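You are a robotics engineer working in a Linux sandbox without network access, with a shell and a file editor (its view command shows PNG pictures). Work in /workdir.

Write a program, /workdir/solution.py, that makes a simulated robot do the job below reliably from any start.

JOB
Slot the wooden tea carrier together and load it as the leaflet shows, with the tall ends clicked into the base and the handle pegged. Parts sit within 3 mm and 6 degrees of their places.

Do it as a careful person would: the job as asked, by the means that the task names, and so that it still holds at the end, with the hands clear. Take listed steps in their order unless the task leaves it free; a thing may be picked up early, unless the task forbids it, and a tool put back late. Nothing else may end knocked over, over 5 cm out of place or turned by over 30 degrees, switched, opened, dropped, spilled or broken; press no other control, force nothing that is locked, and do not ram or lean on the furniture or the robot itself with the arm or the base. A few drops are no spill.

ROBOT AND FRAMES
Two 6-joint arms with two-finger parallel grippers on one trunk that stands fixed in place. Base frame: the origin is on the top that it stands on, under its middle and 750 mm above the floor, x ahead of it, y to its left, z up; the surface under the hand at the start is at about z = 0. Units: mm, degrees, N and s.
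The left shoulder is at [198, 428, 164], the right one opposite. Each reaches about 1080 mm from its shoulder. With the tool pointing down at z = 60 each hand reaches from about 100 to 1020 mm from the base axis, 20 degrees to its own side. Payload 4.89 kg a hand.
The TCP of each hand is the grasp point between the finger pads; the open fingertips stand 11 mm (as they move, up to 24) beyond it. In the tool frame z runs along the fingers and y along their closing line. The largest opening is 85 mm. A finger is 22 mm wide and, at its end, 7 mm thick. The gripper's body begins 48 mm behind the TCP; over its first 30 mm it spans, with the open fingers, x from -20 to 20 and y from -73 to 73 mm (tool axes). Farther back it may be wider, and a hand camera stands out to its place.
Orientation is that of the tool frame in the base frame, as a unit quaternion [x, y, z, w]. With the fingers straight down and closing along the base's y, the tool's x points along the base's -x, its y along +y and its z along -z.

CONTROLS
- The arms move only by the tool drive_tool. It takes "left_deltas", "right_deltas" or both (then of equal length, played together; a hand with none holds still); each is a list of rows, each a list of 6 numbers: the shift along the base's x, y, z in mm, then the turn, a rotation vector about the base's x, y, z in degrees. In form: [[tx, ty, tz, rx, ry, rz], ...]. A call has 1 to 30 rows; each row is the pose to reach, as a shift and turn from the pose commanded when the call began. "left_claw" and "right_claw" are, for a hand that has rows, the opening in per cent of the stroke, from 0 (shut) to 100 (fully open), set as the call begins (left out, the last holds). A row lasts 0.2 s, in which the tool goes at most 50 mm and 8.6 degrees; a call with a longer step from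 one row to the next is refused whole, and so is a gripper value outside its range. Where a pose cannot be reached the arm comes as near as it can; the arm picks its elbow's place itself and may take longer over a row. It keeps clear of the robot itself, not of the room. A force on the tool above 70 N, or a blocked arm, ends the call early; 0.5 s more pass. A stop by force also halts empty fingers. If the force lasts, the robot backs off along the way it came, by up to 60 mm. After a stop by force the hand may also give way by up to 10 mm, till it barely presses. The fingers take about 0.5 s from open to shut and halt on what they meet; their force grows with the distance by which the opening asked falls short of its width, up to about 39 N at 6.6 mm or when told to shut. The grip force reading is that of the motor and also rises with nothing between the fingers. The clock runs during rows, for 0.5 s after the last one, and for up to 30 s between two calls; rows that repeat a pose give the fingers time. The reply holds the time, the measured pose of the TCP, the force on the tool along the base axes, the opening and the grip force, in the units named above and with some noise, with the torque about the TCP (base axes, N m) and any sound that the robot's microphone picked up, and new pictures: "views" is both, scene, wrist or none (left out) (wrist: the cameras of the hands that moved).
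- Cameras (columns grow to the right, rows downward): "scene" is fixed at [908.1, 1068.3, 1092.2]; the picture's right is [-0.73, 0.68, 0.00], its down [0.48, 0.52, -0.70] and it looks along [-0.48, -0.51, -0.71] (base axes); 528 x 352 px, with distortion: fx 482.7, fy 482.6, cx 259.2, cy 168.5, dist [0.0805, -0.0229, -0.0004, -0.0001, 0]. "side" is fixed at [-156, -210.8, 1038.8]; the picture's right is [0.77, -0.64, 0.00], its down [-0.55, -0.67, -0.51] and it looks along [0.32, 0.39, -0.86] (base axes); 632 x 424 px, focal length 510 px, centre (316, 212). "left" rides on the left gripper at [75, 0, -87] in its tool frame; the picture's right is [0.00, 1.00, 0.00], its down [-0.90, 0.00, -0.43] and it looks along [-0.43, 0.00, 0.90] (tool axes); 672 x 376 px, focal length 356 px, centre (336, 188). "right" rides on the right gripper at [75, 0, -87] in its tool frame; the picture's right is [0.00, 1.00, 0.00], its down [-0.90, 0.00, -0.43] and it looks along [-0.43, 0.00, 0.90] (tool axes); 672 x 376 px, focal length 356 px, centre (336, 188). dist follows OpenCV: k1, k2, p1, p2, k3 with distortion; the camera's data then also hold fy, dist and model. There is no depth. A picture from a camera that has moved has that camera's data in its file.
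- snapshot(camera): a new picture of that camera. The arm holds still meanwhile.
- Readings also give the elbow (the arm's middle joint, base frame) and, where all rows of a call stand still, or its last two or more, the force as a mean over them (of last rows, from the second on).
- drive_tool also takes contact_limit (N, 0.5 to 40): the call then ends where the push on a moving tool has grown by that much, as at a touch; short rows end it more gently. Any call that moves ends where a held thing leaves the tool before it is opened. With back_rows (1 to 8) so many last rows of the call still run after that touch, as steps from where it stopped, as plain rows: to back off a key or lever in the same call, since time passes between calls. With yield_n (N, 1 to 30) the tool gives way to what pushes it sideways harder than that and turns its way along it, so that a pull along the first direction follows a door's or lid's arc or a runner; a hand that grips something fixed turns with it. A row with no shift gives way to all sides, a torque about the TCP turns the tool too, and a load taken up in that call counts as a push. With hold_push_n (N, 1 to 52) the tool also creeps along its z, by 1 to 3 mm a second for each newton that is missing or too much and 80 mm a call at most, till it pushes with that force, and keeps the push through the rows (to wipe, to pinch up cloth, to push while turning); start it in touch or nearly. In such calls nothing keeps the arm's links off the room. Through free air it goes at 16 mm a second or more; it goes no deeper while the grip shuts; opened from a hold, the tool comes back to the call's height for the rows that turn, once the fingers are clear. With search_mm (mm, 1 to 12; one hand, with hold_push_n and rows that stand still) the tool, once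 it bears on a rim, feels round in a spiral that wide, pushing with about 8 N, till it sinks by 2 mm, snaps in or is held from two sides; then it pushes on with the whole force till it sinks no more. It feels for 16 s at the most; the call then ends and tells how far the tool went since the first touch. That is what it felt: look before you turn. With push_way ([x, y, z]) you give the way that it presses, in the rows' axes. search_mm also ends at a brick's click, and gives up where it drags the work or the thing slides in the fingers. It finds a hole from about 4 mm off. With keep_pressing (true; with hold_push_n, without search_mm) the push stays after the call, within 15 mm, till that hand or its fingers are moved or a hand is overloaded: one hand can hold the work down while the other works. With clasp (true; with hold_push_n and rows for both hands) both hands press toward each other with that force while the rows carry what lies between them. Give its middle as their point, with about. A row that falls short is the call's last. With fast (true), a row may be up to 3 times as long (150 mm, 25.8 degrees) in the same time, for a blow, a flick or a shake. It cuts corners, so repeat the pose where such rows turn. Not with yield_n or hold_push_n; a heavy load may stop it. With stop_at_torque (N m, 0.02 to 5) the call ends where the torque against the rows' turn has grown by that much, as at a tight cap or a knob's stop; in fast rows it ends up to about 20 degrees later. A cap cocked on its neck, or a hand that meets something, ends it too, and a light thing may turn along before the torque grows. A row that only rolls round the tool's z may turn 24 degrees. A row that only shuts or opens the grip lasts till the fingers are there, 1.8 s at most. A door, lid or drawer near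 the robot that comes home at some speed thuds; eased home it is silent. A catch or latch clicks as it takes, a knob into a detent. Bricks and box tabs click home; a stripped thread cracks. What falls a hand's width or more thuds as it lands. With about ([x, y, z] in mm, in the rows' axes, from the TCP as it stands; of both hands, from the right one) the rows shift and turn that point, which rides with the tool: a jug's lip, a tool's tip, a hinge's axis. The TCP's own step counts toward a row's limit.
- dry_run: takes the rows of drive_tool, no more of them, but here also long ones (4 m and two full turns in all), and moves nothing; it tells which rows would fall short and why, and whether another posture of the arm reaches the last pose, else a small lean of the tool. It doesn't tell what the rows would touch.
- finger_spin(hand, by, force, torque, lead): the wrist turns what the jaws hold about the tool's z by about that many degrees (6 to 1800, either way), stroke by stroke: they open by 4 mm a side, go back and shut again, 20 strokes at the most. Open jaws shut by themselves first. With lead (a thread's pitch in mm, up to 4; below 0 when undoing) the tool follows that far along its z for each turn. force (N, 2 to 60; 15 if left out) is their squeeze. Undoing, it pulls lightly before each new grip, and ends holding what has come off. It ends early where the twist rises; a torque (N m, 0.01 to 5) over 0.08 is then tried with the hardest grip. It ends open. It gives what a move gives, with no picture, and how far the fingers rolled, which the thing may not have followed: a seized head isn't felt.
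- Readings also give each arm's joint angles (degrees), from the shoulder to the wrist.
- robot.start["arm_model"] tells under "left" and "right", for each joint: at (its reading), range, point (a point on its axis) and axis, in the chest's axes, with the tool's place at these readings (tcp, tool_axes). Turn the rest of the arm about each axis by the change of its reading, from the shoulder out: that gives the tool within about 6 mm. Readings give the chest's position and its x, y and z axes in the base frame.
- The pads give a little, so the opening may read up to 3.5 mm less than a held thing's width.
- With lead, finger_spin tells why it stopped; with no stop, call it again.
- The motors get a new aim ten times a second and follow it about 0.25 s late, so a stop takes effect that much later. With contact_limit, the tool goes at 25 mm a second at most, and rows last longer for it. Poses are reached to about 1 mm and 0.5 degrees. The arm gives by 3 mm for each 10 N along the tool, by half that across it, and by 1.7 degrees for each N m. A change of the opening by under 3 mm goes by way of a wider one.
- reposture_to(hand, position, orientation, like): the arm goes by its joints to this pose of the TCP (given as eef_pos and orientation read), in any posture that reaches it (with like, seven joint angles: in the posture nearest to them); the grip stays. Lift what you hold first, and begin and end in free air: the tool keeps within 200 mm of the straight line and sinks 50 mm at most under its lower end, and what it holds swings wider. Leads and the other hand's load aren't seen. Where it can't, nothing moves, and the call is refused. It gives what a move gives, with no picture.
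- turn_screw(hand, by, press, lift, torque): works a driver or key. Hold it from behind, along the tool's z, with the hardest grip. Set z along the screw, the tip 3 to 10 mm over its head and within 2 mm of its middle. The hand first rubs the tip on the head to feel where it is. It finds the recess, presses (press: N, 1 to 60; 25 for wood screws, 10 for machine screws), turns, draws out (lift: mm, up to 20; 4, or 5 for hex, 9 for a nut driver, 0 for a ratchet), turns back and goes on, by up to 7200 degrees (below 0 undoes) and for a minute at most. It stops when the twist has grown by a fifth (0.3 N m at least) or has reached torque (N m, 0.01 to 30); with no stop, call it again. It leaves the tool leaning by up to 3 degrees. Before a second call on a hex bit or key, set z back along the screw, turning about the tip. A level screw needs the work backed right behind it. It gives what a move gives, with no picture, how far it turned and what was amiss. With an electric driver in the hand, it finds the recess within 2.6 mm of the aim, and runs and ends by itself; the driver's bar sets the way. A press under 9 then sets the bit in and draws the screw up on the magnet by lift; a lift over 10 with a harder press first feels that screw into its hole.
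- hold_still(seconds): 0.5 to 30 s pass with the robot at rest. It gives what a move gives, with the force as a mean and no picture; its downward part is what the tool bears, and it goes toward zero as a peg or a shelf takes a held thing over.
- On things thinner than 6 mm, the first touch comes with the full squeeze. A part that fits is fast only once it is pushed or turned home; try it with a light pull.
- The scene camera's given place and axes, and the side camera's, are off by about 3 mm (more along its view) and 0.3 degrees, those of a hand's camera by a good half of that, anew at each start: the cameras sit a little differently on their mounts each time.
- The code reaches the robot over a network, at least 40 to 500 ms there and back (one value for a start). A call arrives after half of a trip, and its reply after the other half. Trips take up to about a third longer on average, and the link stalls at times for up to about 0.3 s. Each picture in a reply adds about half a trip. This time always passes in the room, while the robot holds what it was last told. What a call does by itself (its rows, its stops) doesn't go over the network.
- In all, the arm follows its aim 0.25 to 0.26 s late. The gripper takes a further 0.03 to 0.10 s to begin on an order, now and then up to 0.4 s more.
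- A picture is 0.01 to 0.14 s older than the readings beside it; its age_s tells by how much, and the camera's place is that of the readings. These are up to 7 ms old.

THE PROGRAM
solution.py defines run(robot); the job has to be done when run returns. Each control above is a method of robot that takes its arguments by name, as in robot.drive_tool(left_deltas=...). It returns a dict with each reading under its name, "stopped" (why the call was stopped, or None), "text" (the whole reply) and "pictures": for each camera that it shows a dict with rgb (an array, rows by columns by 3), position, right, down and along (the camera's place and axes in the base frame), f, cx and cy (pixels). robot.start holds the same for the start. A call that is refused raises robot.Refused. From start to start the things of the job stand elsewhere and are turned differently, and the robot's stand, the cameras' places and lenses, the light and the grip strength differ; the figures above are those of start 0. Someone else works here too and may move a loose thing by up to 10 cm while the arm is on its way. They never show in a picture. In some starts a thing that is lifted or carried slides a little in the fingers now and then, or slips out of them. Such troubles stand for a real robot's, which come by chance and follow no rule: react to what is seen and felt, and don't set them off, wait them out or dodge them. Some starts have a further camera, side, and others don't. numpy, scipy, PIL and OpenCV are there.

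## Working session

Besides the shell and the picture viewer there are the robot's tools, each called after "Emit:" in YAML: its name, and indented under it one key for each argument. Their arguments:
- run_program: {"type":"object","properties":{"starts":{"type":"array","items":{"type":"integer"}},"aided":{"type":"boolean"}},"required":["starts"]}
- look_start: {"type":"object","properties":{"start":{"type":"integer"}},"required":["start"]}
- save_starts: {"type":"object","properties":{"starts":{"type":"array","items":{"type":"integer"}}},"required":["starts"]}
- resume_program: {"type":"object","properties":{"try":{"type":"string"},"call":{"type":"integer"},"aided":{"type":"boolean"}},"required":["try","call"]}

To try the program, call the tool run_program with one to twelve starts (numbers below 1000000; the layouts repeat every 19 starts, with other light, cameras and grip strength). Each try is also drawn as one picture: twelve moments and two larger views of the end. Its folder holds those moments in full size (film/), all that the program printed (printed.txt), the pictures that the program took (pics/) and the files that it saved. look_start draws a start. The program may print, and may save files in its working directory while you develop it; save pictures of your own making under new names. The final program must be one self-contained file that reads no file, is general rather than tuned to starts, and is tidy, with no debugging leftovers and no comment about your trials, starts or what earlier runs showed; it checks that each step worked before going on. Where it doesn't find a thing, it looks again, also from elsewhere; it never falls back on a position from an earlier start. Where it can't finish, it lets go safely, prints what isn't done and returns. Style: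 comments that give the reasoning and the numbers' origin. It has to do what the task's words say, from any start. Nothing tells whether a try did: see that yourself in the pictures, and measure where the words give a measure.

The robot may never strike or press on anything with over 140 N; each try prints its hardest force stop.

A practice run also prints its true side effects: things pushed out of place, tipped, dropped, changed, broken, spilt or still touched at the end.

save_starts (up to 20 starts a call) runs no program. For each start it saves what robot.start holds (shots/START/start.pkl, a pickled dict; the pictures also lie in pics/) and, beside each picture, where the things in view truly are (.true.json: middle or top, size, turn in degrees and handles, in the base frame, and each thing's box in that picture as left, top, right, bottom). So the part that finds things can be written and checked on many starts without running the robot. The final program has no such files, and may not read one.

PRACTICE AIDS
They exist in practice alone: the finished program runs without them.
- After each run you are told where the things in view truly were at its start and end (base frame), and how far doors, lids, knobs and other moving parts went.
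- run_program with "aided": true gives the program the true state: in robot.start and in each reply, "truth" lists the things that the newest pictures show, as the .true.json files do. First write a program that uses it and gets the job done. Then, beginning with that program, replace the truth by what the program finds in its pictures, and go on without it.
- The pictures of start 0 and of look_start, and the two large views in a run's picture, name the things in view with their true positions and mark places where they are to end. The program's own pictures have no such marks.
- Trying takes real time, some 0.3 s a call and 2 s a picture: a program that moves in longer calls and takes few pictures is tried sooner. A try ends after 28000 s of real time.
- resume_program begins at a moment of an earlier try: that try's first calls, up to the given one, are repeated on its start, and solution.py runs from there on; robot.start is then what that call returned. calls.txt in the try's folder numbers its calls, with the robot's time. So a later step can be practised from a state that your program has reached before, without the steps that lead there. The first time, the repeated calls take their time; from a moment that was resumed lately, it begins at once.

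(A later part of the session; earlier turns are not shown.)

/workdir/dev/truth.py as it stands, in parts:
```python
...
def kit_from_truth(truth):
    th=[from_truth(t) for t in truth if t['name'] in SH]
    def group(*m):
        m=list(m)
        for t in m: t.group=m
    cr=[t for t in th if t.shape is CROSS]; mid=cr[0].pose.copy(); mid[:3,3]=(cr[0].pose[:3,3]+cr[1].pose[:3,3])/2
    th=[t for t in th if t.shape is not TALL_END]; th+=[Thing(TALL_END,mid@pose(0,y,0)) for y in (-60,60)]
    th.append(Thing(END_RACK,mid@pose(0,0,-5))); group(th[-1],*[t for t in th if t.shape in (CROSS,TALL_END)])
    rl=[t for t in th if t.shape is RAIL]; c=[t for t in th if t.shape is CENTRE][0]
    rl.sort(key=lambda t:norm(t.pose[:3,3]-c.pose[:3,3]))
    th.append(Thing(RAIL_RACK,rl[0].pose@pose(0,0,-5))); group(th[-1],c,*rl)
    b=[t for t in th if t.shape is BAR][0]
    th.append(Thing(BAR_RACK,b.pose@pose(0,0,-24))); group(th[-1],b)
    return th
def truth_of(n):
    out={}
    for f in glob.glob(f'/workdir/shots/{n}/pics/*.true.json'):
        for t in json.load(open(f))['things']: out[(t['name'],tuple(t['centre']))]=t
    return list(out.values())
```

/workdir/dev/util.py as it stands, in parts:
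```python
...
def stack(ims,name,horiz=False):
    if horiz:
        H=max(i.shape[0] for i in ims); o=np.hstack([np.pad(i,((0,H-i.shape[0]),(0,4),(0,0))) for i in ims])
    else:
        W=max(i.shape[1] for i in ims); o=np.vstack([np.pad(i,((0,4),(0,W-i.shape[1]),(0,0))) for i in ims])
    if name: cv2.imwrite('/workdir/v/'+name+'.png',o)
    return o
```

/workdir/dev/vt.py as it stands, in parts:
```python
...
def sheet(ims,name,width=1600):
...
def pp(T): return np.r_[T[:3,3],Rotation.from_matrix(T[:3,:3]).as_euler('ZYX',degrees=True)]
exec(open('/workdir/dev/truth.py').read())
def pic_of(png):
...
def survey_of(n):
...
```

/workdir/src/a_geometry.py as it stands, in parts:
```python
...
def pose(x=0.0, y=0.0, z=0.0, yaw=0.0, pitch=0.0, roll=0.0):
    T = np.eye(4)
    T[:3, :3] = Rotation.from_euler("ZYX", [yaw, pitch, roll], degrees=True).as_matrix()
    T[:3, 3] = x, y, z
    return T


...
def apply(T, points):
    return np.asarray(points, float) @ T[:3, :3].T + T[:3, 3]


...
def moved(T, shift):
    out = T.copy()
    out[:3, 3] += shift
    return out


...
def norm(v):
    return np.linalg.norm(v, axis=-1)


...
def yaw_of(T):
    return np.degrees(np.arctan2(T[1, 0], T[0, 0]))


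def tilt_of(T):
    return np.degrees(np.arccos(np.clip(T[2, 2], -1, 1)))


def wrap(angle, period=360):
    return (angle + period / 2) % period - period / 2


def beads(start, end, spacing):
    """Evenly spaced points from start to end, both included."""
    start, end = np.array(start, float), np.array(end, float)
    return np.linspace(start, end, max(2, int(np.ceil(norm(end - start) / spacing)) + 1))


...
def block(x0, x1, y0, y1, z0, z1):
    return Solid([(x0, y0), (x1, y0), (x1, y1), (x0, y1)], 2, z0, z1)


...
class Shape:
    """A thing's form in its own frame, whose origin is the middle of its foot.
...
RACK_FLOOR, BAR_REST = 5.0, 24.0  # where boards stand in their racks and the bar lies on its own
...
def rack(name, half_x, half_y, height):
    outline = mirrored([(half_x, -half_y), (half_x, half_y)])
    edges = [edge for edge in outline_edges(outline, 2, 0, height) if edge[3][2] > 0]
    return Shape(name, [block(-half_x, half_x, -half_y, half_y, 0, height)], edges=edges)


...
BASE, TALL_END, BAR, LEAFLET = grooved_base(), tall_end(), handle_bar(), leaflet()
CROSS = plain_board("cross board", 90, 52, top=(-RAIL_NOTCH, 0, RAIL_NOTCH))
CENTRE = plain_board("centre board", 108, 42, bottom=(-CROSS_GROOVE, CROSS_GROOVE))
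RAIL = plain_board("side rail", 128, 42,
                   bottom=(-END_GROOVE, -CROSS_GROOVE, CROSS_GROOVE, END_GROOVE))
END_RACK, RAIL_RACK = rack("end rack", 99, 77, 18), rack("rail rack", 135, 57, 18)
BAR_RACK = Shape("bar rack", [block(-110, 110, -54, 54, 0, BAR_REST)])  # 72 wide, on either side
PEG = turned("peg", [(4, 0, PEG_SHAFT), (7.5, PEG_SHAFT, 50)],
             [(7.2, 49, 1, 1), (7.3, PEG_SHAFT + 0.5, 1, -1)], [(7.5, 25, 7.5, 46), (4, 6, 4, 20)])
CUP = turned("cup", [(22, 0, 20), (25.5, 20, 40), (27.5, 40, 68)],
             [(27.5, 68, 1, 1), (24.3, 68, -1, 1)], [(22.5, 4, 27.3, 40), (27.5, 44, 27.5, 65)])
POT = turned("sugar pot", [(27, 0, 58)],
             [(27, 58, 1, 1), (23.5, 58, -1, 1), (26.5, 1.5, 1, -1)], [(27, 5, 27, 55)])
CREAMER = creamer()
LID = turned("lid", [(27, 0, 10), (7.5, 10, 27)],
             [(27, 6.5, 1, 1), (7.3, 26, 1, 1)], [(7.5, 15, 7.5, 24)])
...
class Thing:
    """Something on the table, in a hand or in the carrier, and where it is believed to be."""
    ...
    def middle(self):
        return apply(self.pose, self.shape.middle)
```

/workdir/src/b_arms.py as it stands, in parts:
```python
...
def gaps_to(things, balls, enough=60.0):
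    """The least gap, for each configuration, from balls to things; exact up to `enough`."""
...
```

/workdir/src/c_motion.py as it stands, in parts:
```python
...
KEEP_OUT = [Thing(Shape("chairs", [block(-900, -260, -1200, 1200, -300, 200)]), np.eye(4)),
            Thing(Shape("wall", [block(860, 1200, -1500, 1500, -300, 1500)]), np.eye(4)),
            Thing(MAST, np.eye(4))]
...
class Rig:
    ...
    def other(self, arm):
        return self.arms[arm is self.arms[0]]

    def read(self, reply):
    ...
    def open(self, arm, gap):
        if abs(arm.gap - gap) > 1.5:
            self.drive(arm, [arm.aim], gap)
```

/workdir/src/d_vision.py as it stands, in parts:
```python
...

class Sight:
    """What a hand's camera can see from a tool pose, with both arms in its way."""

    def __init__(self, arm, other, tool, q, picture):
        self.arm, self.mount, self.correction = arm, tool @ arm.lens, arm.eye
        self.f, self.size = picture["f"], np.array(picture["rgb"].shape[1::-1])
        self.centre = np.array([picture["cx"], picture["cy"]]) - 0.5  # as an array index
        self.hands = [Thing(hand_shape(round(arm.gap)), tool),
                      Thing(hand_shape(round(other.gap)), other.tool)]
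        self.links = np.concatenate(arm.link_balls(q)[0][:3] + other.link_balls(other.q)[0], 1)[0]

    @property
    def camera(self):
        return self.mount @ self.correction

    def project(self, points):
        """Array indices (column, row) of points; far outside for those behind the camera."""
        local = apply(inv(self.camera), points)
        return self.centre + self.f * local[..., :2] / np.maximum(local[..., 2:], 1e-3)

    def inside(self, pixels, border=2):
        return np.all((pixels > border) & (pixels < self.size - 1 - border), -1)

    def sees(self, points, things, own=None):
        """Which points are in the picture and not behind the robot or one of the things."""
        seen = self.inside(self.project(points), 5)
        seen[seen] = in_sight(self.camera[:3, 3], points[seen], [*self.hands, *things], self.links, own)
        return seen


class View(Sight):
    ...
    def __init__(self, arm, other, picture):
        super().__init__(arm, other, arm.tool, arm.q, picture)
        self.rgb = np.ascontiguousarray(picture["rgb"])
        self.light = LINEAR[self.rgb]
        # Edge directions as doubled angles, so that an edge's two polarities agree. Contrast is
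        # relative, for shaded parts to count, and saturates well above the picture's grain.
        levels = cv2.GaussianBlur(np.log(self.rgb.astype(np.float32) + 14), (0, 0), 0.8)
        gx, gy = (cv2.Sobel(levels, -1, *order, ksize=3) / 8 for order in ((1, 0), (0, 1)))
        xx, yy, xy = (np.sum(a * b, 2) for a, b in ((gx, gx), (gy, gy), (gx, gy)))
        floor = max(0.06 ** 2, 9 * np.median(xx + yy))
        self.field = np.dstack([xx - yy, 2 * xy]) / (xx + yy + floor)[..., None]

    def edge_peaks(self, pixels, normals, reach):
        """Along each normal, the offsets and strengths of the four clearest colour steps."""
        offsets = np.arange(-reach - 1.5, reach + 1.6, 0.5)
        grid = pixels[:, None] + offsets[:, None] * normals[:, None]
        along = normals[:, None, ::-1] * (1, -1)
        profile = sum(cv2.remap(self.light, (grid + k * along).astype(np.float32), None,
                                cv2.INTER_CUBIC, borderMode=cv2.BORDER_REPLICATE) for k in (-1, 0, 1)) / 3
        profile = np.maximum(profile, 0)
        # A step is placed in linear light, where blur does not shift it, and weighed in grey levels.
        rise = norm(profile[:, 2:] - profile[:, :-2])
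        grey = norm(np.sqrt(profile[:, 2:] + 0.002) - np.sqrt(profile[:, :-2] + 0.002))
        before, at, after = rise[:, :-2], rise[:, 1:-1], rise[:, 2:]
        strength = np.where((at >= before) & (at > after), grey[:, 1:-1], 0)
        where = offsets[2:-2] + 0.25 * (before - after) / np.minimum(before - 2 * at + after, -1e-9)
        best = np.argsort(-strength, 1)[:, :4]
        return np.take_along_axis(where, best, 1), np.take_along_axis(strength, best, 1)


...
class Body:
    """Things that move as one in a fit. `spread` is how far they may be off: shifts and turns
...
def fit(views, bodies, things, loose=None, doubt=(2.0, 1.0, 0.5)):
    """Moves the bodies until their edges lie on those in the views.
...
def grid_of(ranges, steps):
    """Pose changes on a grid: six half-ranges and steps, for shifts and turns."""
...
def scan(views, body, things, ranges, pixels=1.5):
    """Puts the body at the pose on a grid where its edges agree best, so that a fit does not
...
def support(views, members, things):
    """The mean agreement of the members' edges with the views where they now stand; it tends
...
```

View /workdir/v/sv.png

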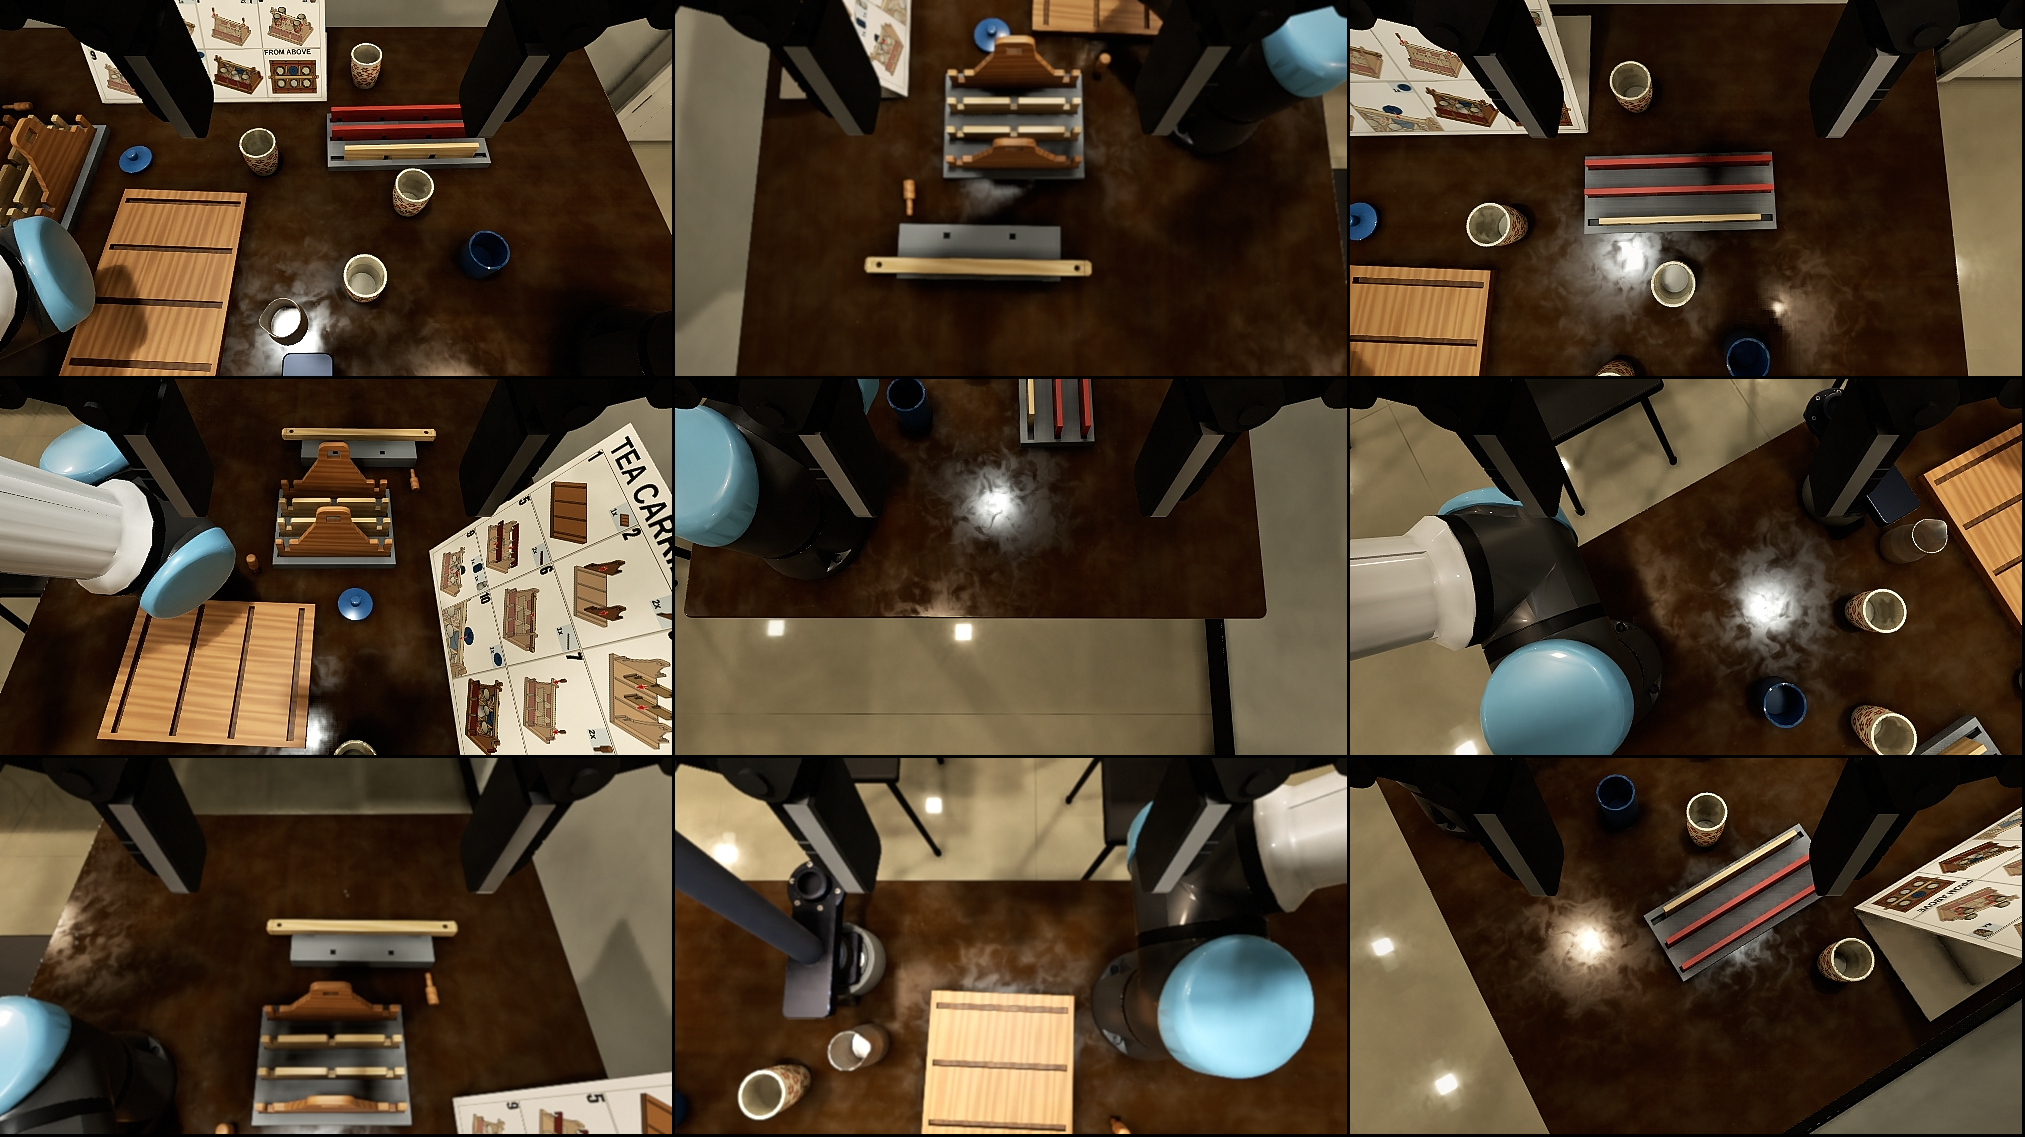

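```bash
cd /workdir; cat > /tmp/t.py <<'EOF'
exec(open('/workdir/dev/vt.py').read())
from collections import defaultdict
C=defaultdict(list)
ring=lambda r,z:[(r*np.cos(a),r*np.sin(a),z) for a in np.arange(16)*np.pi/8]
pts={CUP:ring(26,68),POT:ring(25,58),LID:ring(18,8),CREAMER:ring(21,74),PEG:ring(3,44),BASE:ring(20,18),RAIL:[(x,0,42) for x in range(-100,100,20)],CENTRE:[(x,0,42) for x in range(-100,100,20)],BAR:[(x,0,14) for x in range(-100,100,20)]}
for n in range(19):
    rig,views=survey_of(n); th=kit_from_truth(truth_of(n))
    for t in th:
        if t.shape not in pts: continue
        P=apply(t.pose,pts[t.shape])
        for v in views:
            s=v.sees(P,[u for u in th if u is not t])
            if s.mean()>.7:
                uv=np.round(v.project(P[s])).astype(int); C[t.name].append(np.median(v.rgb[uv[:,1],uv[:,0]],0))
    P=np.array([(x,y,0) for x in range(0,450,30) for y in range(-400,700,30)],float)
    for v in views:
        s=v.sees(P,th); uv=np.round(v.project(P[s])).astype(int)
        if s.sum()>10: C['table'].append(np.median(v.rgb[uv[:,1],uv[:,0]],0))
for k,c in C.items():
    c=np.array(c,float); L=np.log(c+14)
    print(k,len(c),'rgb',np.median(c,0),'| r-b',np.percentile(L[:,0]-L[:,2],[1,10,50,90,99]),'| r-g',np.percentile(L[:,0]-L[:,1],[1,10,50,90,99]),'| max',np.percentile(c.max(1),[1,10,50,90]))
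EOF
python3 /tmp/t.py
```

```text
base 64 rgb [192.25 143.25  92.25] | r-b [0.42 0.5  0.67 0.83 0.86] | r-g [0.15 0.18 0.26 0.34 0.37] | max [139.53 168.75 192.25 237.8 ]
side rail 99 rgb [175.5  73.5  61. ] | r-b [0.48 0.69 0.94 1.14 1.5 ] | r-g [0.42 0.59 0.79 0.96 1.17] | max [ 79.88 127.9  175.5  212.3 ]
handle bar 57 rgb [192.  166.5 121.5] | r-b [0.24 0.29 0.44 0.6  0.72] | r-g [0.06 0.07 0.13 0.19 0.3 ] | max [122.56 144.5  192.   231.8 ]
peg 100 rgb [172.5  125.    78.75] | r-b [0.41 0.49 0.72 1.   1.2 ] | r-g [0.15 0.18 0.29 0.44 0.52] | max [ 30.89  98.95 172.5  230.15]
cup 219 rgb [178.  168.5 147.5] | r-b [0.01 0.04 0.16 0.32 0.54] | r-g [-0.05  0.    0.04  0.11  0.16] | max [ 51.09  92.5  178.5  255.  ]
creamer 54 rgb [88.   82.25 75.5 ] | r-b [-0.03  0.05  0.16  0.33  0.68] | r-g [-0.06  0.01  0.06  0.14  0.32] | max [ 33.71  48.65  89.75 136.2 ]
sugar pot 51 rgb [36.5 43.5 69. ] | r-b [-0.92 -0.83 -0.61 -0.07  0.21] | r-g [-0.48 -0.41 -0.3   0.17  0.27] | max [ 15.75  32.5   69.   111.  ]
lid 49 rgb [ 43.5  85.5 136. ] | r-b [-1.15 -1.11 -0.9  -0.67 -0.55] | r-g [-0.71 -0.63 -0.53 -0.34 -0.28] | max [ 51.62  69.4  136.   188.9 ]
table 171 rgb [43. 25.  7.] | r-b [0.43 0.69 0.92 1.07 1.13] | r-g [0.2  0.3  0.39 0.46 0.52] | max [22. 31. 43. 61.]
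centre board 54 rgb [213.75 187.25 141.25] | r-b [0.13 0.22 0.34 0.44 0.61] | r-g [0.02 0.05 0.1  0.14 0.23] | max [ 93.22 159.05 213.75 248.7 ]
```

```bash
cd /workdir; python3 - <<'EOF'
s=open('src/a_geometry.py').read()
s=s.replace('''BAR_RACK = Shape("bar rack", [block(-110, 110, -54, 54, 0, BAR_REST)])  # 72 wide, on either side
''','''BAR_RACK = rack("bar rack", 110, 36, BAR_REST)
''')
open('src/a_geometry.py','w').write(s)
s=open('src/d_vision.py').read()
old=s[s.index("        # Edge directions as doubled angles"):s.index("    def edge_peaks")]
s=s.replace(old,"        self.field = edge_field(self.rgb)\n\n")
s=s.replace('''class Sight:''','''def edge_field(rgb):
    """Edge directions as doubled angles, so that an edge's two polarities agree. Contrast is
    relative, for shaded parts to count, and saturates well above the picture's grain."""
    levels = cv2.GaussianBlur(np.log(rgb.astype(np.float32) + 14), (0, 0), 0.8)
    gx, gy = (cv2.Sobel(levels, -1, *order, ksize=3) / 8 for order in ((1, 0), (0, 1)))
    xx, yy, xy = (np.sum(a * b, 2) for a, b in ((gx, gx), (gy, gy), (gx, gy)))
    floor = max(0.06 ** 2, 9 * np.median(xx + yy))
    return np.dstack([xx - yy, 2 * xy]) / (xx + yy + floor)[..., None]


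class Sight:''')
open('src/d_vision.py','w').write(s)
EOF
git mv 2>/dev/null; mv src/f_plan.py src/g_plan.py; mv src/g_job.py src/h_job.py; mv src/e_survey.py src/f_eyes.py
cat > src/e_find.py <<'EOF'


# ---------------------------------------------------------------------------------------------
# Finding things anywhere on the table
# ---------------------------------------------------------------------------------------------

TABLE = (-100.0, 740.0), (-640.0, 920.0)  # x and y of the part that is searched
CELL = 2.0      # of a chart
PRESENT = 0.4   # edges agree by 0.55 to 0.9 where a thing is, by under 0.3 elsewhere

# Colours as ranges of log(red / blue) and log(red / green), wide enough for the cameras' casts.
TINTS = {CUP: ((-0.2, 0.6), (-0.2, 0.2)), CREAMER: ((-0.25, 0.9), (-0.2, 0.4)),
         POT: ((-2, -0.15), (-1, 0)), LID: ((-2, -0.3), (-1, -0.1)),
         PEG: ((0.3, 1.6), (0.1, 0.7)), RAIL: ((0.3, 2), (0.42, 2))}


def ring_points(radius, z):
    return [(radius * np.cos(a), radius * np.sin(a), z) for a in np.arange(12) * np.pi / 6]


SKINS = {CUP: ring_points(26, 68), CREAMER: ring_points(21, 74), POT: ring_points(25, 58),
         LID: ring_points(18, 8), PEG: ring_points(2, 40), RAIL: beads((-100, 0, 41), (100, 0, 41), 20)}


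def right_colour(views, thing, things):
    """Whether a thing has its colour in most of the views that show it."""
    if thing.shape not in TINTS:
        return True
    points, tints = apply(thing.pose, SKINS[thing.shape]), []
    for view in views:
        seen = view.sees(points, [other for other in things if other is not thing])
        columns, rows = np.round(view.project(points[seen])).astype(int).T
        levels = np.log(view.rgb[rows, columns] + 14.0)
        tints += list(levels[:, :1] - levels[:, [2, 1]])
    low, high = np.transpose(TINTS[thing.shape])
    return len(tints) > 0 and np.mean(np.all((tints > low) & (tints < high), 1)) > 0.4


class Chart:
    """The views redrawn on the table's grid as if all in them lay at one height. What truly
    lies at that height falls on the same cells in all of them."""

    def __init__(self, views, things, height, region):
        self.xs, self.ys = (np.arange(low, high, CELL) for low, high in region)
        points = np.stack(np.meshgrid(self.xs, self.ys, [height]), -1)[:, :, 0]
        self.edges = np.zeros(points.shape[:2], np.complex64)
        self.count = np.zeros(points.shape[:2], np.float32)
        self.warmth = np.zeros(points.shape[:2], np.float32)  # red above blue, as of bare wood
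        for view in views:
            coarse = points[2::5, 2::5]
            seen = view.sees(coarse.reshape(-1, 3), things).reshape(coarse.shape[:2])
            seen = cv2.resize(seen.astype(np.float32), points.shape[1::-1]) > 0.7
            if seen.any():
                box = ndimage.find_objects(seen.astype(int))[0]
                rgb = cv2.remap(view.rgb, view.project(points[box]).astype(np.float32), None,
                                cv2.INTER_LINEAR, borderMode=cv2.BORDER_REPLICATE)
                self.edges[box] += seen[box] * (edge_field(rgb) @ (1, 1j))
                self.warmth[box] += seen[box] * (rgb[..., 0].astype(float) - rgb[..., 2])
                self.count[box] += seen[box]

    def agreement(self, points, tangents):
        """For a pattern of edges put down at each cell: the summed agreement, and the count."""
        cells = np.round(points[:, :2] / CELL).astype(int)
        reach = np.abs(cells).max()
        kernel = np.zeros((2 * reach + 1, 2 * reach + 1), np.complex64)
        kernel[cells[:, 1] + reach, cells[:, 0] + reach] = -(tangents[:, :2] @ (1, 1j)) ** 2

        def spread(values, weights):
            return cv2.filter2D(np.ascontiguousarray(values), -1, np.ascontiguousarray(weights),
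                                borderType=cv2.BORDER_CONSTANT)

        return np.array([spread(self.edges.real, kernel.real) + spread(self.edges.imag, kernel.imag),
                         spread(self.count, np.abs(kernel))])

    def peaks(self, scores, apart, most):
        """The cells (row, column) of the highest scores that lie apart from each other."""
        tops = np.argwhere(scores == ndimage.maximum_filter(scores, int(2 * apart / CELL)))
        return [tuple(cell) for cell in tops[np.argsort(-scores[tuple(tops.T)])][:most]]


class Kit:
    """Things that stand together, as (shape, pose in the first one's frame); the heights of
    their clearest edges, and the turn after which they look the same."""

    def __init__(self, members, heights, period=0, number=1):
        self.members, self.heights, self.period, self.number = members, heights, period, number
        self.shape = members[0][0]

    def at(self, frame):
        group = [Thing(shape, frame @ offset) for shape, offset in self.members]
        for thing in group:
            thing.group = group
        return group

    def pattern(self, height):
        """Points and tangents of the level top edges at one height."""
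        rows = [np.c_[apply(offset, shape.samples[:, :3]), shape.samples[:, 3:6] @ offset[:3, :3].T]
                [np.maximum(shape.samples[:, 8], shape.samples[:, 11]) > 0.9] for shape, offset in self.members]
        rows = np.vstack(rows)
        rows = rows[np.abs(rows[:, 2] - height) < 1.5]
        return rows[:, :3], rows[:, 3:]


HERE = np.eye(4)
KITS = [Kit([(BASE, HERE)], [18], 180),
        Kit([(END_RACK, HERE)] + [(TALL_END if abs(y) > 20 else CROSS, pose(0, y, RACK_FLOOR))
                                  for y in (-60, -20, 20, 60)], [18, 57], 180),
        Kit([(RAIL_RACK, HERE)] + [(CENTRE if y < 0 else RAIL, pose(0, y, RACK_FLOOR))
                                   for y in (-40, 0, 40)], [18, 47], 360),
        Kit([(BAR_RACK, HERE), (BAR, pose(0, 18, BAR_REST))], [24, 38], 360),
        Kit([(CUP, HERE)], [68], number=4), Kit([(LID, HERE)], [6.5, 26]), Kit([(POT, HERE)], [58]),
        Kit([(CREAMER, HERE)], [74]), Kit([(PEG, HERE)], [], number=2)]
LYING = pose(z=7, pitch=90) @ pose(z=-36)  # a peg on its side, about the middle of its head


def edge_guesses(views, things, kit, region):
    """Poses of a kit at which its top edges agree best with the charts."""
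    layers = [(Chart(views, things, height, region), *kit.pattern(height)) for height in kit.heights]
    chart = layers[0][0]
    best, best_yaw = np.full(chart.count.shape, -1.0), np.zeros(chart.count.shape)
    for yaw in np.arange(0, min(kit.period, 180) or 1, 2.0):
        turn = pose(yaw=yaw)
        total, count = sum(layer.agreement(apply(turn, points), apply(turn, tangents))
                           for layer, points, tangents in layers)
        scores = total / (count + 0.5 * sum(len(points) for _, points, _ in layers))
        best_yaw[scores > best] = yaw
        best = np.maximum(best, scores)
    return [pose(chart.xs[cell[1]], chart.ys[cell[0]], 0, best_yaw[cell])
            for cell in chart.peaks(best, 12, kit.number + 4) if best[cell] > 0.1]


def peg_guesses(views, things, region):
    """Poses of a peg, standing or lying, where a spot of its head's size is warmer than its
    surroundings. It is too small to be told by its edges alone."""
    guesses = []
    for height, posture in ((40, HERE), (7, LYING)):
        chart = Chart(views, things, height, region)
        spot, around = (cv2.GaussianBlur(chart.warmth, (0, 0), width / CELL)
                        / (cv2.GaussianBlur(chart.count, (0, 0), width / CELL) + 0.2) for width in (4, 14))
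        guesses += [pose(chart.xs[cell[1]], chart.ys[cell[0]]) @ posture
                    for cell in chart.peaks(spot - around, 12, 6) if (spot - around)[cell] > 8]
    return guesses
EOF
cat > /tmp/t.py <<'EOF'
exec(open('/workdir/dev/vt.py').read())
for n in map(int,sys.argv[1:]):
    rig,views=survey_of(n); th=kit_from_truth(truth_of(n))
    for kit in KITS:
        t=time.time()
        g=edge_guesses(views,KEEP_OUT,kit,TABLE) if kit.heights else peg_guesses(views,[u for u in th if u.shape is not PEG]+KEEP_OUT,TABLE)
        print(kit.shape.name,round(time.time()-t,1),[pp(T)[[0,1,3]].round().tolist() for T in g],'\n    TRUE',[pp(u.pose)[[0,1,3]].round().tolist() for u in th if u.shape is kit.shape])
EOF
python3 /tmp/t.py 8
```

```text
base 4.3 [[180.0, 212.0, 178.0], [104.0, 216.0, 178.0], [256.0, 210.0, 178.0], [30.0, 218.0, 178.0], [348.0, 560.0, 90.0]] 
    TRUE [[179.0, 215.0, 178.0]]
end rack 7.3 [[346.0, 450.0, 0.0], [346.0, 490.0, 0.0], [344.0, 410.0, 0.0], [220.0, 212.0, 86.0], [142.0, 216.0, 86.0]] 
    TRUE [[345.0, 455.0, 0.0]]
rail rack 9.1 [[418.0, -152.0, 92.0], [378.0, -154.0, 92.0], [458.0, -152.0, 92.0], [310.0, 440.0, 0.0], [312.0, 482.0, 0.0]] 
    TRUE [[418.0, -151.0, -89.0]]
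bar rack 8.3 [[392.0, 636.0, 0.0], [422.0, -176.0, 90.0], [422.0, -130.0, 90.0], [424.0, -158.0, 92.0], [392.0, -176.0, 90.0]] 
    TRUE [[392.0, 656.0, -1.0]]
cup 0.3 [[564.0, -86.0, 0.0], [298.0, -146.0, 0.0], [368.0, 90.0, 0.0], [166.0, -68.0, 0.0], [204.0, -236.0, 0.0], [118.0, 30.0, 0.0], [378.0, 284.0, 0.0], [10.0, 46.0, 0.0]] 
    TRUE [[370.0, 92.0, -152.0], [296.0, -143.0, -90.0], [165.0, -67.0, -44.0], [563.0, -85.0, 73.0]]
lid 0.6 [[380.0, 310.0, 0.0], [116.0, 34.0, 0.0], [564.0, -86.0, 0.0], [170.0, -72.0, 0.0], [296.0, -142.0, 0.0]] 
    TRUE [[378.0, 311.0, -53.0]]
sugar pot 0.3 [[204.0, -236.0, 0.0], [298.0, -146.0, 0.0], [374.0, 92.0, 0.0], [568.0, -84.0, 0.0], [166.0, -68.0, 0.0]] 
    TRUE [[202.0, -236.0, 46.0]]
creamer 0.3 [[292.0, -148.0, 0.0], [364.0, 88.0, 0.0], [554.0, -86.0, 0.0], [164.0, -72.0, 0.0], [114.0, 36.0, 0.0]] 
    TRUE [[114.0, 35.0, 100.0]]
peg 0.6 [[216.0, 368.0, 0.0], [486.0, 550.0, 0.0], [420.0, -170.0, 0.0], [420.0, -140.0, 0.0], [460.0, -170.0, 0.0], [252.0, 654.0, 0.0], [460.0, 550.0, 0.0], [584.0, 374.0, 0.0], [492.0, 334.0, 0.0], [496.0, 366.0, 0.0], [702.0, 330.0, 0.0], [170.0, 350.0, 0.0]] 
    TRUE [[218.0, 370.0, -175.0], [470.0, 561.0, 3.0]]<sys>:0: UserWarning: Gimbal lock detected. Setting third angle to zero since it is not possible to uniquely determine all angles.
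```

```bash
cd /workdir; python3 - <<'EOF'
s=open('src/e_find.py').read()
s=s.replace("CELL = 2.0      # of a chart\n","")
s=s.replace('''    def __init__(self, views, things, height, region):
        self.xs, self.ys = (np.arange(low, high, CELL) for low, high in region)''','''    def __init__(self, views, things, height, region, cell=2.0):
        self.cell = cell
        self.xs, self.ys = (np.arange(low, high, cell) for low, high in region)''')
s=s.replace("np.round(points[:, :2] / CELL)","np.round(points[:, :2] / self.cell)").replace("int(2 * apart / CELL)","int(2 * apart / self.cell)")
s=s.replace("width / CELL","width / chart.cell")
s=s.replace("layers = [(Chart(views, things, height, region), *kit.pattern(height)) for height in kit.heights]",
"layers = [(Chart(views, things, height, region, 3.5 if kit.period else 2.0), *kit.pattern(height))\n              for height in kit.heights]")
s=s.replace("or 1, 2.0):","or 1, 3.0):").replace("kit.number + 4) if","kit.number + (1 if kit.period else 4)) if")
s+='''

def overlaps(thing, others):
    """Whether a thing would stand inside one of the others."""
    low, high = thing.shape.low, thing.shape.high
    core = [(low + high) / 2 + (high - low) * np.array(share) for share in itertools.product(
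        (-0.3, 0, 0.3), (-0.3, 0, 0.3), (-0.4, 0, 0.3))]
    return gaps_to(others, np.c_[apply(thing.pose, core), np.zeros(len(core))][None])[0] < 0


def fit_on_table(views, group, things, reach, swing):
    """Fits things that stand or lie on the table as one, within `reach` mm and `swing` degrees
    of their poses, and returns how well their edges then agree."""
    first = group[0]
    frame = pose(*apply(first.pose, (0, 0, 36 if first.shape is PEG else 0))[:2])
    body = Body(group, [4, 4, 0.7, 0.15, 0.15, swing and 10], frame)
    scan(views, body, things, [reach, reach, 0, 0, 0, swing])
    fit(views, [body], things)
    return support(views, group, things)


def sightings(views, things, kit, region=TABLE):
    """(agreement, things) for each place among the known things where a kit seems to stand."""
    found = []
    guesses = edge_guesses(views, things, kit, region) if kit.heights else peg_guesses(views, things, region)
    for guess in guesses:
        if overlaps(kit.at(guess)[0], things):
            continue
        near = [view for view in views if view.sees(guess[None, :3, 3] + 20 * Z, []).any()] or views
        unturned = kit.shape is CREAMER or tilt_of(guess) > 45
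        for turn in (0, 180) if kit.period == 360 else (0,):
            group = kit.at(guess @ pose(yaw=turn) @ moved(HERE, kit.flip_shift * (turn > 0)))
            score = fit_on_table(near, group, things, 5, 180 if unturned else 3 if kit.period else 0)
            if all(right_colour(near, thing, things + group) for thing in group):
                found.append((score, group))
    return found


def find_leaflet(views):
    """The leaflet, as the place of a white border with something darker outside; or None."""
    def border(inset):
        up = np.array([0.5, 0, 0.866])
        corners = [up * v + Y * u for u, v in ((inset - 210, 300), (inset - 210, inset),
                                               (210 - inset, inset), (210 - inset, 300))]
        return np.vstack([beads(start, end, 35) for start, end in zip(corners, corners[1:])])

    frames = pose(520, 140) @ grid_of([140, 600, 0, 0, 0, 12], [8, 12, 1, 1, 1, 3])
    total = np.zeros((2, len(frames)))
    for view in views:
        white = view.rgb.min(2) / np.float32(255)
        for part in np.array_split(np.arange(len(frames)), 8):
            inner, outer = (view.project(border(inset) @ frames[part, :3, :3].transpose(0, 2, 1)
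                                         + frames[part, None, :3, 3]).astype(np.float32) for inset in (10, -10))
            seen = view.inside(inner) & view.inside(outer)
            step = cv2.remap(white, inner, None, cv2.INTER_LINEAR) - cv2.remap(white, outer, None, cv2.INTER_LINEAR)
            total[:, part] += np.sum(step * seen, 1), np.sum(seen, 1)
    leaflet = Thing(LEAFLET, frames[np.argmax(total[0] / (total[1] + 20))])
    return leaflet if fit_on_table(views, [leaflet], [], 14, 3) > PRESENT else None
'''
s=s.replace("        self.shape = members[0][0]\n","        self.shape = members[0][0]\n        self.flip_shift = 2 * members[-1][1][:3, 3] * Y * (self.shape is BAR_RACK)\n")
open('src/e_find.py','w').write(s)
s=open('src/f_eyes.py').read()
s=s.replace("PRESENT = 0.4       # edges agree by 0.55 to 0.9 where a thing is, by under 0.3 elsewhere\n","")
open('src/f_eyes.py','w').write(s)
s=open('dev/truth.py').read()
s=s.replace("b.pose@pose(0,0,-24)","b.pose@pose(0,0,-24)@pose(0,-18*np.sign(b.pose[1,1]),0)")
open('dev/truth.py','w').write(s)
EOF
cat > /tmp/t.py <<'EOF'
import warnings; warnings.simplefilter('ignore')
exec(open('/workdir/dev/vt.py').read())
for n in map(int,sys.argv[1:]):
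    rig,views=survey_of(n); th=kit_from_truth(truth_of(n))
    t=time.time(); L=find_leaflet(views); print('LAYOUT',n,'leaflet',L and pp(L.pose).round(),L and round(support(views,[L],[]),2),round(time.time()-t,1))
    things=KEEP_OUT+([L] if L else [])
    for stage in (KITS[:4],KITS[4:8],KITS[8:]):
        t=time.time(); S=[(s,g,k) for k in stage for s,g in sightings(views,things,k)]
        S.sort(key=lambda a:-a[0]); out=[]
        for s,g,k in S:
            if overlaps(g[0],things): continue
            ok=s>PRESENT and sum(u.shape is k.shape for u in things)<k.number
            if ok: things=things+g
            tr=[u for u in th if u.shape is g[-1].shape]; e=min([norm(u.middle-g[-1].middle) for u in tr]+[999])
            out.append(f"{'' if ok else '('}{k.shape.name} {s:.2f} e{e:.0f}{'' if ok else ')'}"+(f" yaw{wrap(yaw_of(g[0].pose)-yaw_of(tr[0].pose)):.0f}" if ok and k.shape is CREAMER and tr else '')+(f" at{g[0].middle.round()}" if ok and e>5 else ''))
        print('  ',round(time.time()-t,1),'; '.join(out))
EOF
python3 /tmp/t.py 8 0
```

```text
Traceback (most recent call last):
  File "/tmp/t.py", line 5, in <module>
    t=time.time(); L=find_leaflet(views); print('LAYOUT',n,'leaflet',L and pp(L.pose).round(),L and round(support(views,[L],[]),2),round(time.time()-t,1))
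                     ~~~~~~~~~~~~^^^^^^^
  File "<string>", line 1324, in find_leaflet
ValueError: operands could not be broadcast together with shapes (3977,33) (3977,34) 
```

```bash
cd /workdir; sed -i 's/return np.vstack(\[beads(start, end, 35) for start, end in zip(corners, corners\[1:\])\])/return np.vstack([np.linspace(start, end, 11) for start, end in zip(corners, corners[1:])])/' src/e_find.py; python3 /tmp/t.py 8 0
```

```text
LAYOUT 8 leaflet [509. 196.   0.   0.  -0.  -0.] 0.87 1.7
   8.7 rail rack 0.74 e5 at[ 419. -152.    4.]; bar rack 0.74 e8 at[394. 641.   5.]; base 0.72 e4; end rack 0.53 e5
   2.8 cup 0.87 e3; cup 0.76 e2; cup 0.76 e2; cup 0.73 e3; sugar pot 0.68 e3; lid 0.67 e2; creamer 0.58 e3 yaw-3
   0.9 peg 0.50 e1; peg 0.46 e2; (peg 0.11 e964); (peg 0.09 e61); (peg 0.05 e33); (peg 0.04 e21)
LAYOUT 0 leaflet [498. 296.   3.   3.  -0.   0.] 0.77 1.5
   8.7 bar rack 0.89 e2; rail rack 0.74 e2; base 0.74 e5; end rack 0.55 e2
   2.9 cup 0.71 e5; cup 0.67 e2; cup 0.66 e4; lid 0.65 e2; cup 0.62 e1; sugar pot 0.62 e3; creamer 0.43 e3 yaw5
   0.9 peg 0.49 e1; peg 0.47 e1; (peg 0.41 e20); (peg 0.14 e32); (peg 0.07 e40); (peg -0.05 e26)
```

```bash
cd /workdir; sed -i 's/body = Body(group, \[4, 4, 0.7, 0.15, 0.15, swing and 10\], frame)/body = Body(group, [4, 4, 0, 0, 0, swing and 10], frame)/' src/e_find.py; export OMP_NUM_THREADS=1 OPENBLAS_NUM_THREADS=1; (python3 /tmp/t.py 0 1 2 3 4 5 6 7 8 > /tmp/a.txt & python3 /tmp/t.py 9 10 11 12 13 14 15 16 17 18 > /tmp/b.txt; wait); cat /tmp/a.txt /tmp/b.txt | sed 's/ (peg [-0]*\.[01][0-9] e[0-9]*);\?//g'
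```

```text
LAYOUT 0 leaflet [499. 295.   0.   3.  -0.  -0.] 0.79 1.8
   8.6 bar rack 0.88 e1; rail rack 0.74 e2; base 0.65 e1; end rack 0.54 e1
   3.0 cup 0.67 e1; cup 0.65 e3; lid 0.64 e3; cup 0.62 e0; sugar pot 0.61 e3; cup 0.61 e3; creamer 0.43 e2 yaw3
   0.9 peg 0.47 e1; peg 0.47 e1; (peg 0.41 e20);
LAYOUT 1 leaflet [ 516. -103.    0.    1.    0.    0.] 0.71 1.5
   8.7 base 0.78 e4; bar rack 0.68 e2; rail rack 0.50 e2; (bar rack 0.36 e577); (end rack 0.35 e4); (bar rack 0.20 e618)
   2.8 cup 0.69 e2; sugar pot 0.68 e1; cup 0.66 e1; cup 0.60 e4; lid 0.59 e1; cup 0.58 e3; creamer 0.42 e2 yaw139
   1.1 peg 0.48 e3; (peg 0.32 e3); (peg 0.21 e145);
LAYOUT 2 leaflet [520. 100.   0.  -1.   0.  -0.] 0.74 1.5
   9.0 bar rack 0.79 e2; rail rack 0.67 e3; base 0.61 e78 at[392.  64.   9.]; end rack 0.52 e3
   2.9 cup 0.81 e2; cup 0.74 e3; sugar pot 0.73 e3; cup 0.69 e5; cup 0.67 e4; lid 0.52 e3; creamer 0.48 e1 yaw-125
   1.1 peg 0.57 e2; (peg 0.29 e380); (peg 0.25 e412); (peg 0.22 e286);
LAYOUT 3 leaflet [499. 181.  -0.   1.   0.   0.] 0.75 1.5
   8.7 base 0.83 e2; bar rack 0.62 e4; rail rack 0.51 e4; end rack 0.40 e2
   2.8 cup 0.73 e3; cup 0.69 e3; cup 0.67 e1; cup 0.66 e2; sugar pot 0.63 e1; lid 0.62 e2; creamer 0.53 e1 yaw-131; (cup 0.20 e460)
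   1.0 peg 0.49 e394 at[ 84. 256.  25.]; peg 0.44 e4; (peg 0.21 e393);
LAYOUT 4 leaflet [495.  67.   0.  -0.   0.  -0.] 0.81 1.5
   8.8 base 0.84 e1; rail rack 0.67 e2; end rack 0.59 e1; (bar rack 0.09 e831)
   3.0 sugar pot 0.76 e0; cup 0.75 e0; cup 0.74 e1; cup 0.71 e4; cup 0.69 e2; lid 0.47 e2
   1.1 peg 0.64 e1; peg 0.45 e1;
LAYOUT 5 leaflet [497.  -2.  -0.   1.   0.  -0.] 0.9 1.5
   9.0 bar rack 0.80 e2; base 0.71 e3; rail rack 0.71 e3; (end rack 0.36 e1)
   2.8 cup 0.78 e2; cup 0.76 e3; cup 0.73 e5; cup 0.72 e1; creamer 0.60 e4 yaw4; lid 0.60 e3; sugar pot 0.59 e3
   1.1 peg 0.53 e5 at[133. 226.  25.]; (peg 0.35 e3); (peg 0.25 e220); (peg 0.22 e253); (peg 0.22 e236); (peg 0.21 e108);
LAYOUT 6 leaflet [511.   9.   0.   0.  -0.   0.] 0.81 1.5
   8.7 bar rack 0.89 e0; base 0.84 e0; rail rack 0.79 e1; end rack 0.60 e1
   2.6 cup 0.80 e0; cup 0.77 e2; cup 0.76 e152 at[203. -69.  34.]; cup 0.74 e0; sugar pot 0.73 e2; lid 0.70 e1; creamer 0.57 e0 yaw3
   0.9 peg 0.57 e0; peg 0.43 e0;
LAYOUT 7 leaflet [515. 149.   0.   1.  -0.   0.] 0.79 1.4
   8.3 base 0.88 e1; bar rack 0.87 e1; rail rack 0.78 e1; end rack 0.57 e1
   2.5 cup 0.80 e1; cup 0.78 e1; cup 0.76 e1; sugar pot 0.76 e0; cup 0.75 e0; lid 0.62 e1; creamer 0.56 e1 yaw-1
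   1.0 peg 0.68 e0; peg 0.61 e0;
LAYOUT 8 leaflet [509. 197.   0.   0.  -0.  -0.] 0.88 1.5
   8.1 base 0.62 e3; rail rack 0.62 e2; bar rack 0.62 e3; (end rack 0.39 e3)
   2.6 cup 0.85 e3; cup 0.78 e2; cup 0.76 e2; cup 0.74 e2; sugar pot 0.67 e2; lid 0.63 e2; creamer 0.60 e3 yaw-2
   1.0 peg 0.50 e1; peg 0.44 e2; (peg 0.22 e166); (peg 0.22 e71); (peg 0.22 e160);
LAYOUT 9 leaflet [500.  66.  -0.   0.   0.   0.] 0.72 1.7
   8.6 bar rack 0.71 e2; base 0.69 e4; rail rack 0.50 e2; (end rack 0.38 e2)
   2.9 cup 0.67 e1; sugar pot 0.66 e3; cup 0.65 e2; cup 0.61 e2; cup 0.58 e4; lid 0.57 e2; (creamer 0.39 e2); (cup 0.35 e94); (cup 0.19 e385)
   0.9 (peg 0.25 e256); (peg 0.22 e223);
LAYOUT 10 leaflet [518. 199.   0.   0.   0.  -0.] 0.78 1.5
   8.8 bar rack 0.77 e2; rail rack 0.69 e1; base 0.66 e3; end rack 0.49 e1
   2.7 cup 0.72 e1; cup 0.71 e4; cup 0.69 e2; cup 0.61 e2; lid 0.60 e999 at[ 65. 303.  13.]; sugar pot 0.59 e2; creamer 0.42 e1 yaw14
   1.0 peg 0.60 e2; peg 0.59 e3;
LAYOUT 11 leaflet [472. 150.   0.   2.  -0.   0.] 0.59 1.5
   8.7 bar rack 0.75 e0; rail rack 0.66 e5; base 0.65 e4; end rack 0.50 e1
   2.7 cup 0.79 e4; cup 0.71 e2; cup 0.68 e4; cup 0.65 e1; sugar pot 0.61 e1; lid 0.57 e2; (cup 0.37 e126)
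   0.8 peg 0.51 e2; peg 0.51 e2;
LAYOUT 12 leaflet [498. 255.   0.  -4.  -0.  -0.] 0.74 1.5
   8.3 bar rack 0.88 e1; rail rack 0.77 e3; base 0.69 e2; end rack 0.55 e1
   2.6 cup 0.78 e3; cup 0.72 e2; sugar pot 0.68 e3; cup 0.68 e2; cup 0.67 e3; creamer 0.55 e2 yaw4; (lid 0.38 e5); (cup 0.11 e297)
   1.0 peg 0.55 e1; peg 0.40 e1;
LAYOUT 13 leaflet [468.  51.   0.  -0.   0.  -0.] 0.72 1.5
   9.2 base 0.75 e2; rail rack 0.63 e1; bar rack 0.48 e2; end rack 0.43 e2
   2.7 cup 0.77 e3; cup 0.75 e3; cup 0.74 e2; cup 0.73 e3; sugar pot 0.57 e4; lid 0.50 e5 at[-49. 181.  14.]; creamer 0.49 e1 yaw-4
   0.9 peg 0.57 e216 at[38. 69. 25.]; (peg 0.34 e5); (peg 0.27 e25);
LAYOUT 14 leaflet [460. 169.   0.  -2.  -0.   0.] 0.73 1.5
   9.0 base 0.76 e3; bar rack 0.59 e4; rail rack 0.56 e1; (end rack 0.36 e4); (end rack 0.18 e44)
   2.4 cup 0.78 e3; cup 0.77 e1; cup 0.74 e2; cup 0.67 e2; sugar pot 0.62 e2; lid 0.59 e2; (cup 0.46 e103); creamer 0.41 e3 yaw-2
   1.0 peg 0.47 e1; (peg 0.32 e4); (peg 0.30 e216); (peg 0.21 e190);
LAYOUT 15 leaflet [518. 200.   0.  -0.  -0.  -0.] 0.78 1.6
   9.1 bar rack 0.91 e1; base 0.88 e1; rail rack 0.69 e1; end rack 0.59 e1
   2.9 cup 0.78 e0; cup 0.71 e1; cup 0.69 e1; lid 0.69 e2; sugar pot 0.63 e1; cup 0.62 e1; creamer 0.56 e1 yaw-1; (cup 0.37 e354)
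   0.9 peg 0.52 e1; peg 0.50 e365 at[101. 270.  25.];
LAYOUT 16 leaflet [469. 169.   0.  -1.   0.  -0.] 0.71 1.5
   8.7 base 0.75 e2; bar rack 0.72 e2; rail rack 0.63 e2; end rack 0.50 e1
   2.9 cup 0.84 e1; cup 0.80 e2; cup 0.79 e1; sugar pot 0.69 e1; cup 0.65 e6 at[  84. -294.   34.]; creamer 0.60 e2 yaw0; lid 0.50 e3
   0.8 peg 0.53 e2; peg 0.41 e3; (peg 0.33 e23); (peg 0.27 e615);
LAYOUT 17 leaflet [518.  -1.  -0.  -0.   0.  -0.] 0.88 1.5
   8.5 bar rack 0.85 e2; base 0.72 e3; rail rack 0.65 e1; end rack 0.44 e2
   2.7 cup 0.76 e0; cup 0.74 e1; cup 0.73 e1; cup 0.69 e1; sugar pot 0.66 e1; lid 0.56 e2; (cup 0.32 e115)
   0.9 peg 0.43 e3;
LAYOUT 18 leaflet [516. 150.   0.   0.  -0.   0.] 0.86 1.4
   8.3 base 0.70 e3; bar rack 0.70 e2; rail rack 0.66 e1; (end rack 0.39 e2)
   2.4 cup 0.83 e2; cup 0.78 e3; cup 0.66 e3; cup 0.64 e2; sugar pot 0.61 e0; creamer 0.60 e1 yaw-2; lid 0.45 e2
   0.8 peg 0.57 e1; (peg 0.34 e251); (peg 0.33 e4);
```

```bash
cd /workdir; cat > /tmp/t2.py <<'EOF'
import warnings; warnings.simplefilter('ignore')
exec(open('/workdir/dev/vt.py').read())
ims=[]
for n,sh in ((2,BASE),(4,BAR),(4,CREAMER),(9,PEG),(11,CREAMER),(17,CREAMER),(17,PEG),(1,CREAMER),(13,PEG),(5,PEG)):
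    rig,views=survey_of(n); th=kit_from_truth(truth_of(n))
    for t in th:
        if t.shape is not sh: continue
        k=0
        for v in views:
            uv=v.project(t.middle)
            if v.inside(uv,-10):
                r=int(v.f*(sh.radius+25)/norm(v.camera[:3,3]-t.middle))
                im=cv2.getRectSubPix(v.rgb[:,:,::-1].copy(),(2*r,2*r),tuple(map(float,uv)))[::-1,::-1]
                im=cv2.resize(im,(150,150),interpolation=cv2.INTER_CUBIC); cv2.putText(im,f'{n} {sh.name[:4]} {int(v.sees(t.middle[None],KEEP_OUT)[0])}',(2,12),0,.45,(0,255,0)); ims.append(im); k+=1
        print(n,sh.name,t.middle.round(),k)
sheet(ims,'sv',1700)
EOF
python3 /tmp/t2.py
```

```text
2 base [323. 100.   9.] 6
4 handle bar [299. 561.  31.] 4
4 creamer [ 177. -312.   37.] 5
9 peg [166. 220.  25.] 4
9 peg [473. 575.  25.] 4
11 creamer [ 117. -276.   37.] 4
17 creamer [ 273. -495.   37.] 5
17 peg [135. 204.  25.] 4
17 peg [129.  33.  25.] 4
1 creamer [135. -84.  37.] 5
13 peg [ -3. 281.  25.] 3
5 peg [221. 275.  25.] 5
5 peg [134. 231.  25.] 3
```

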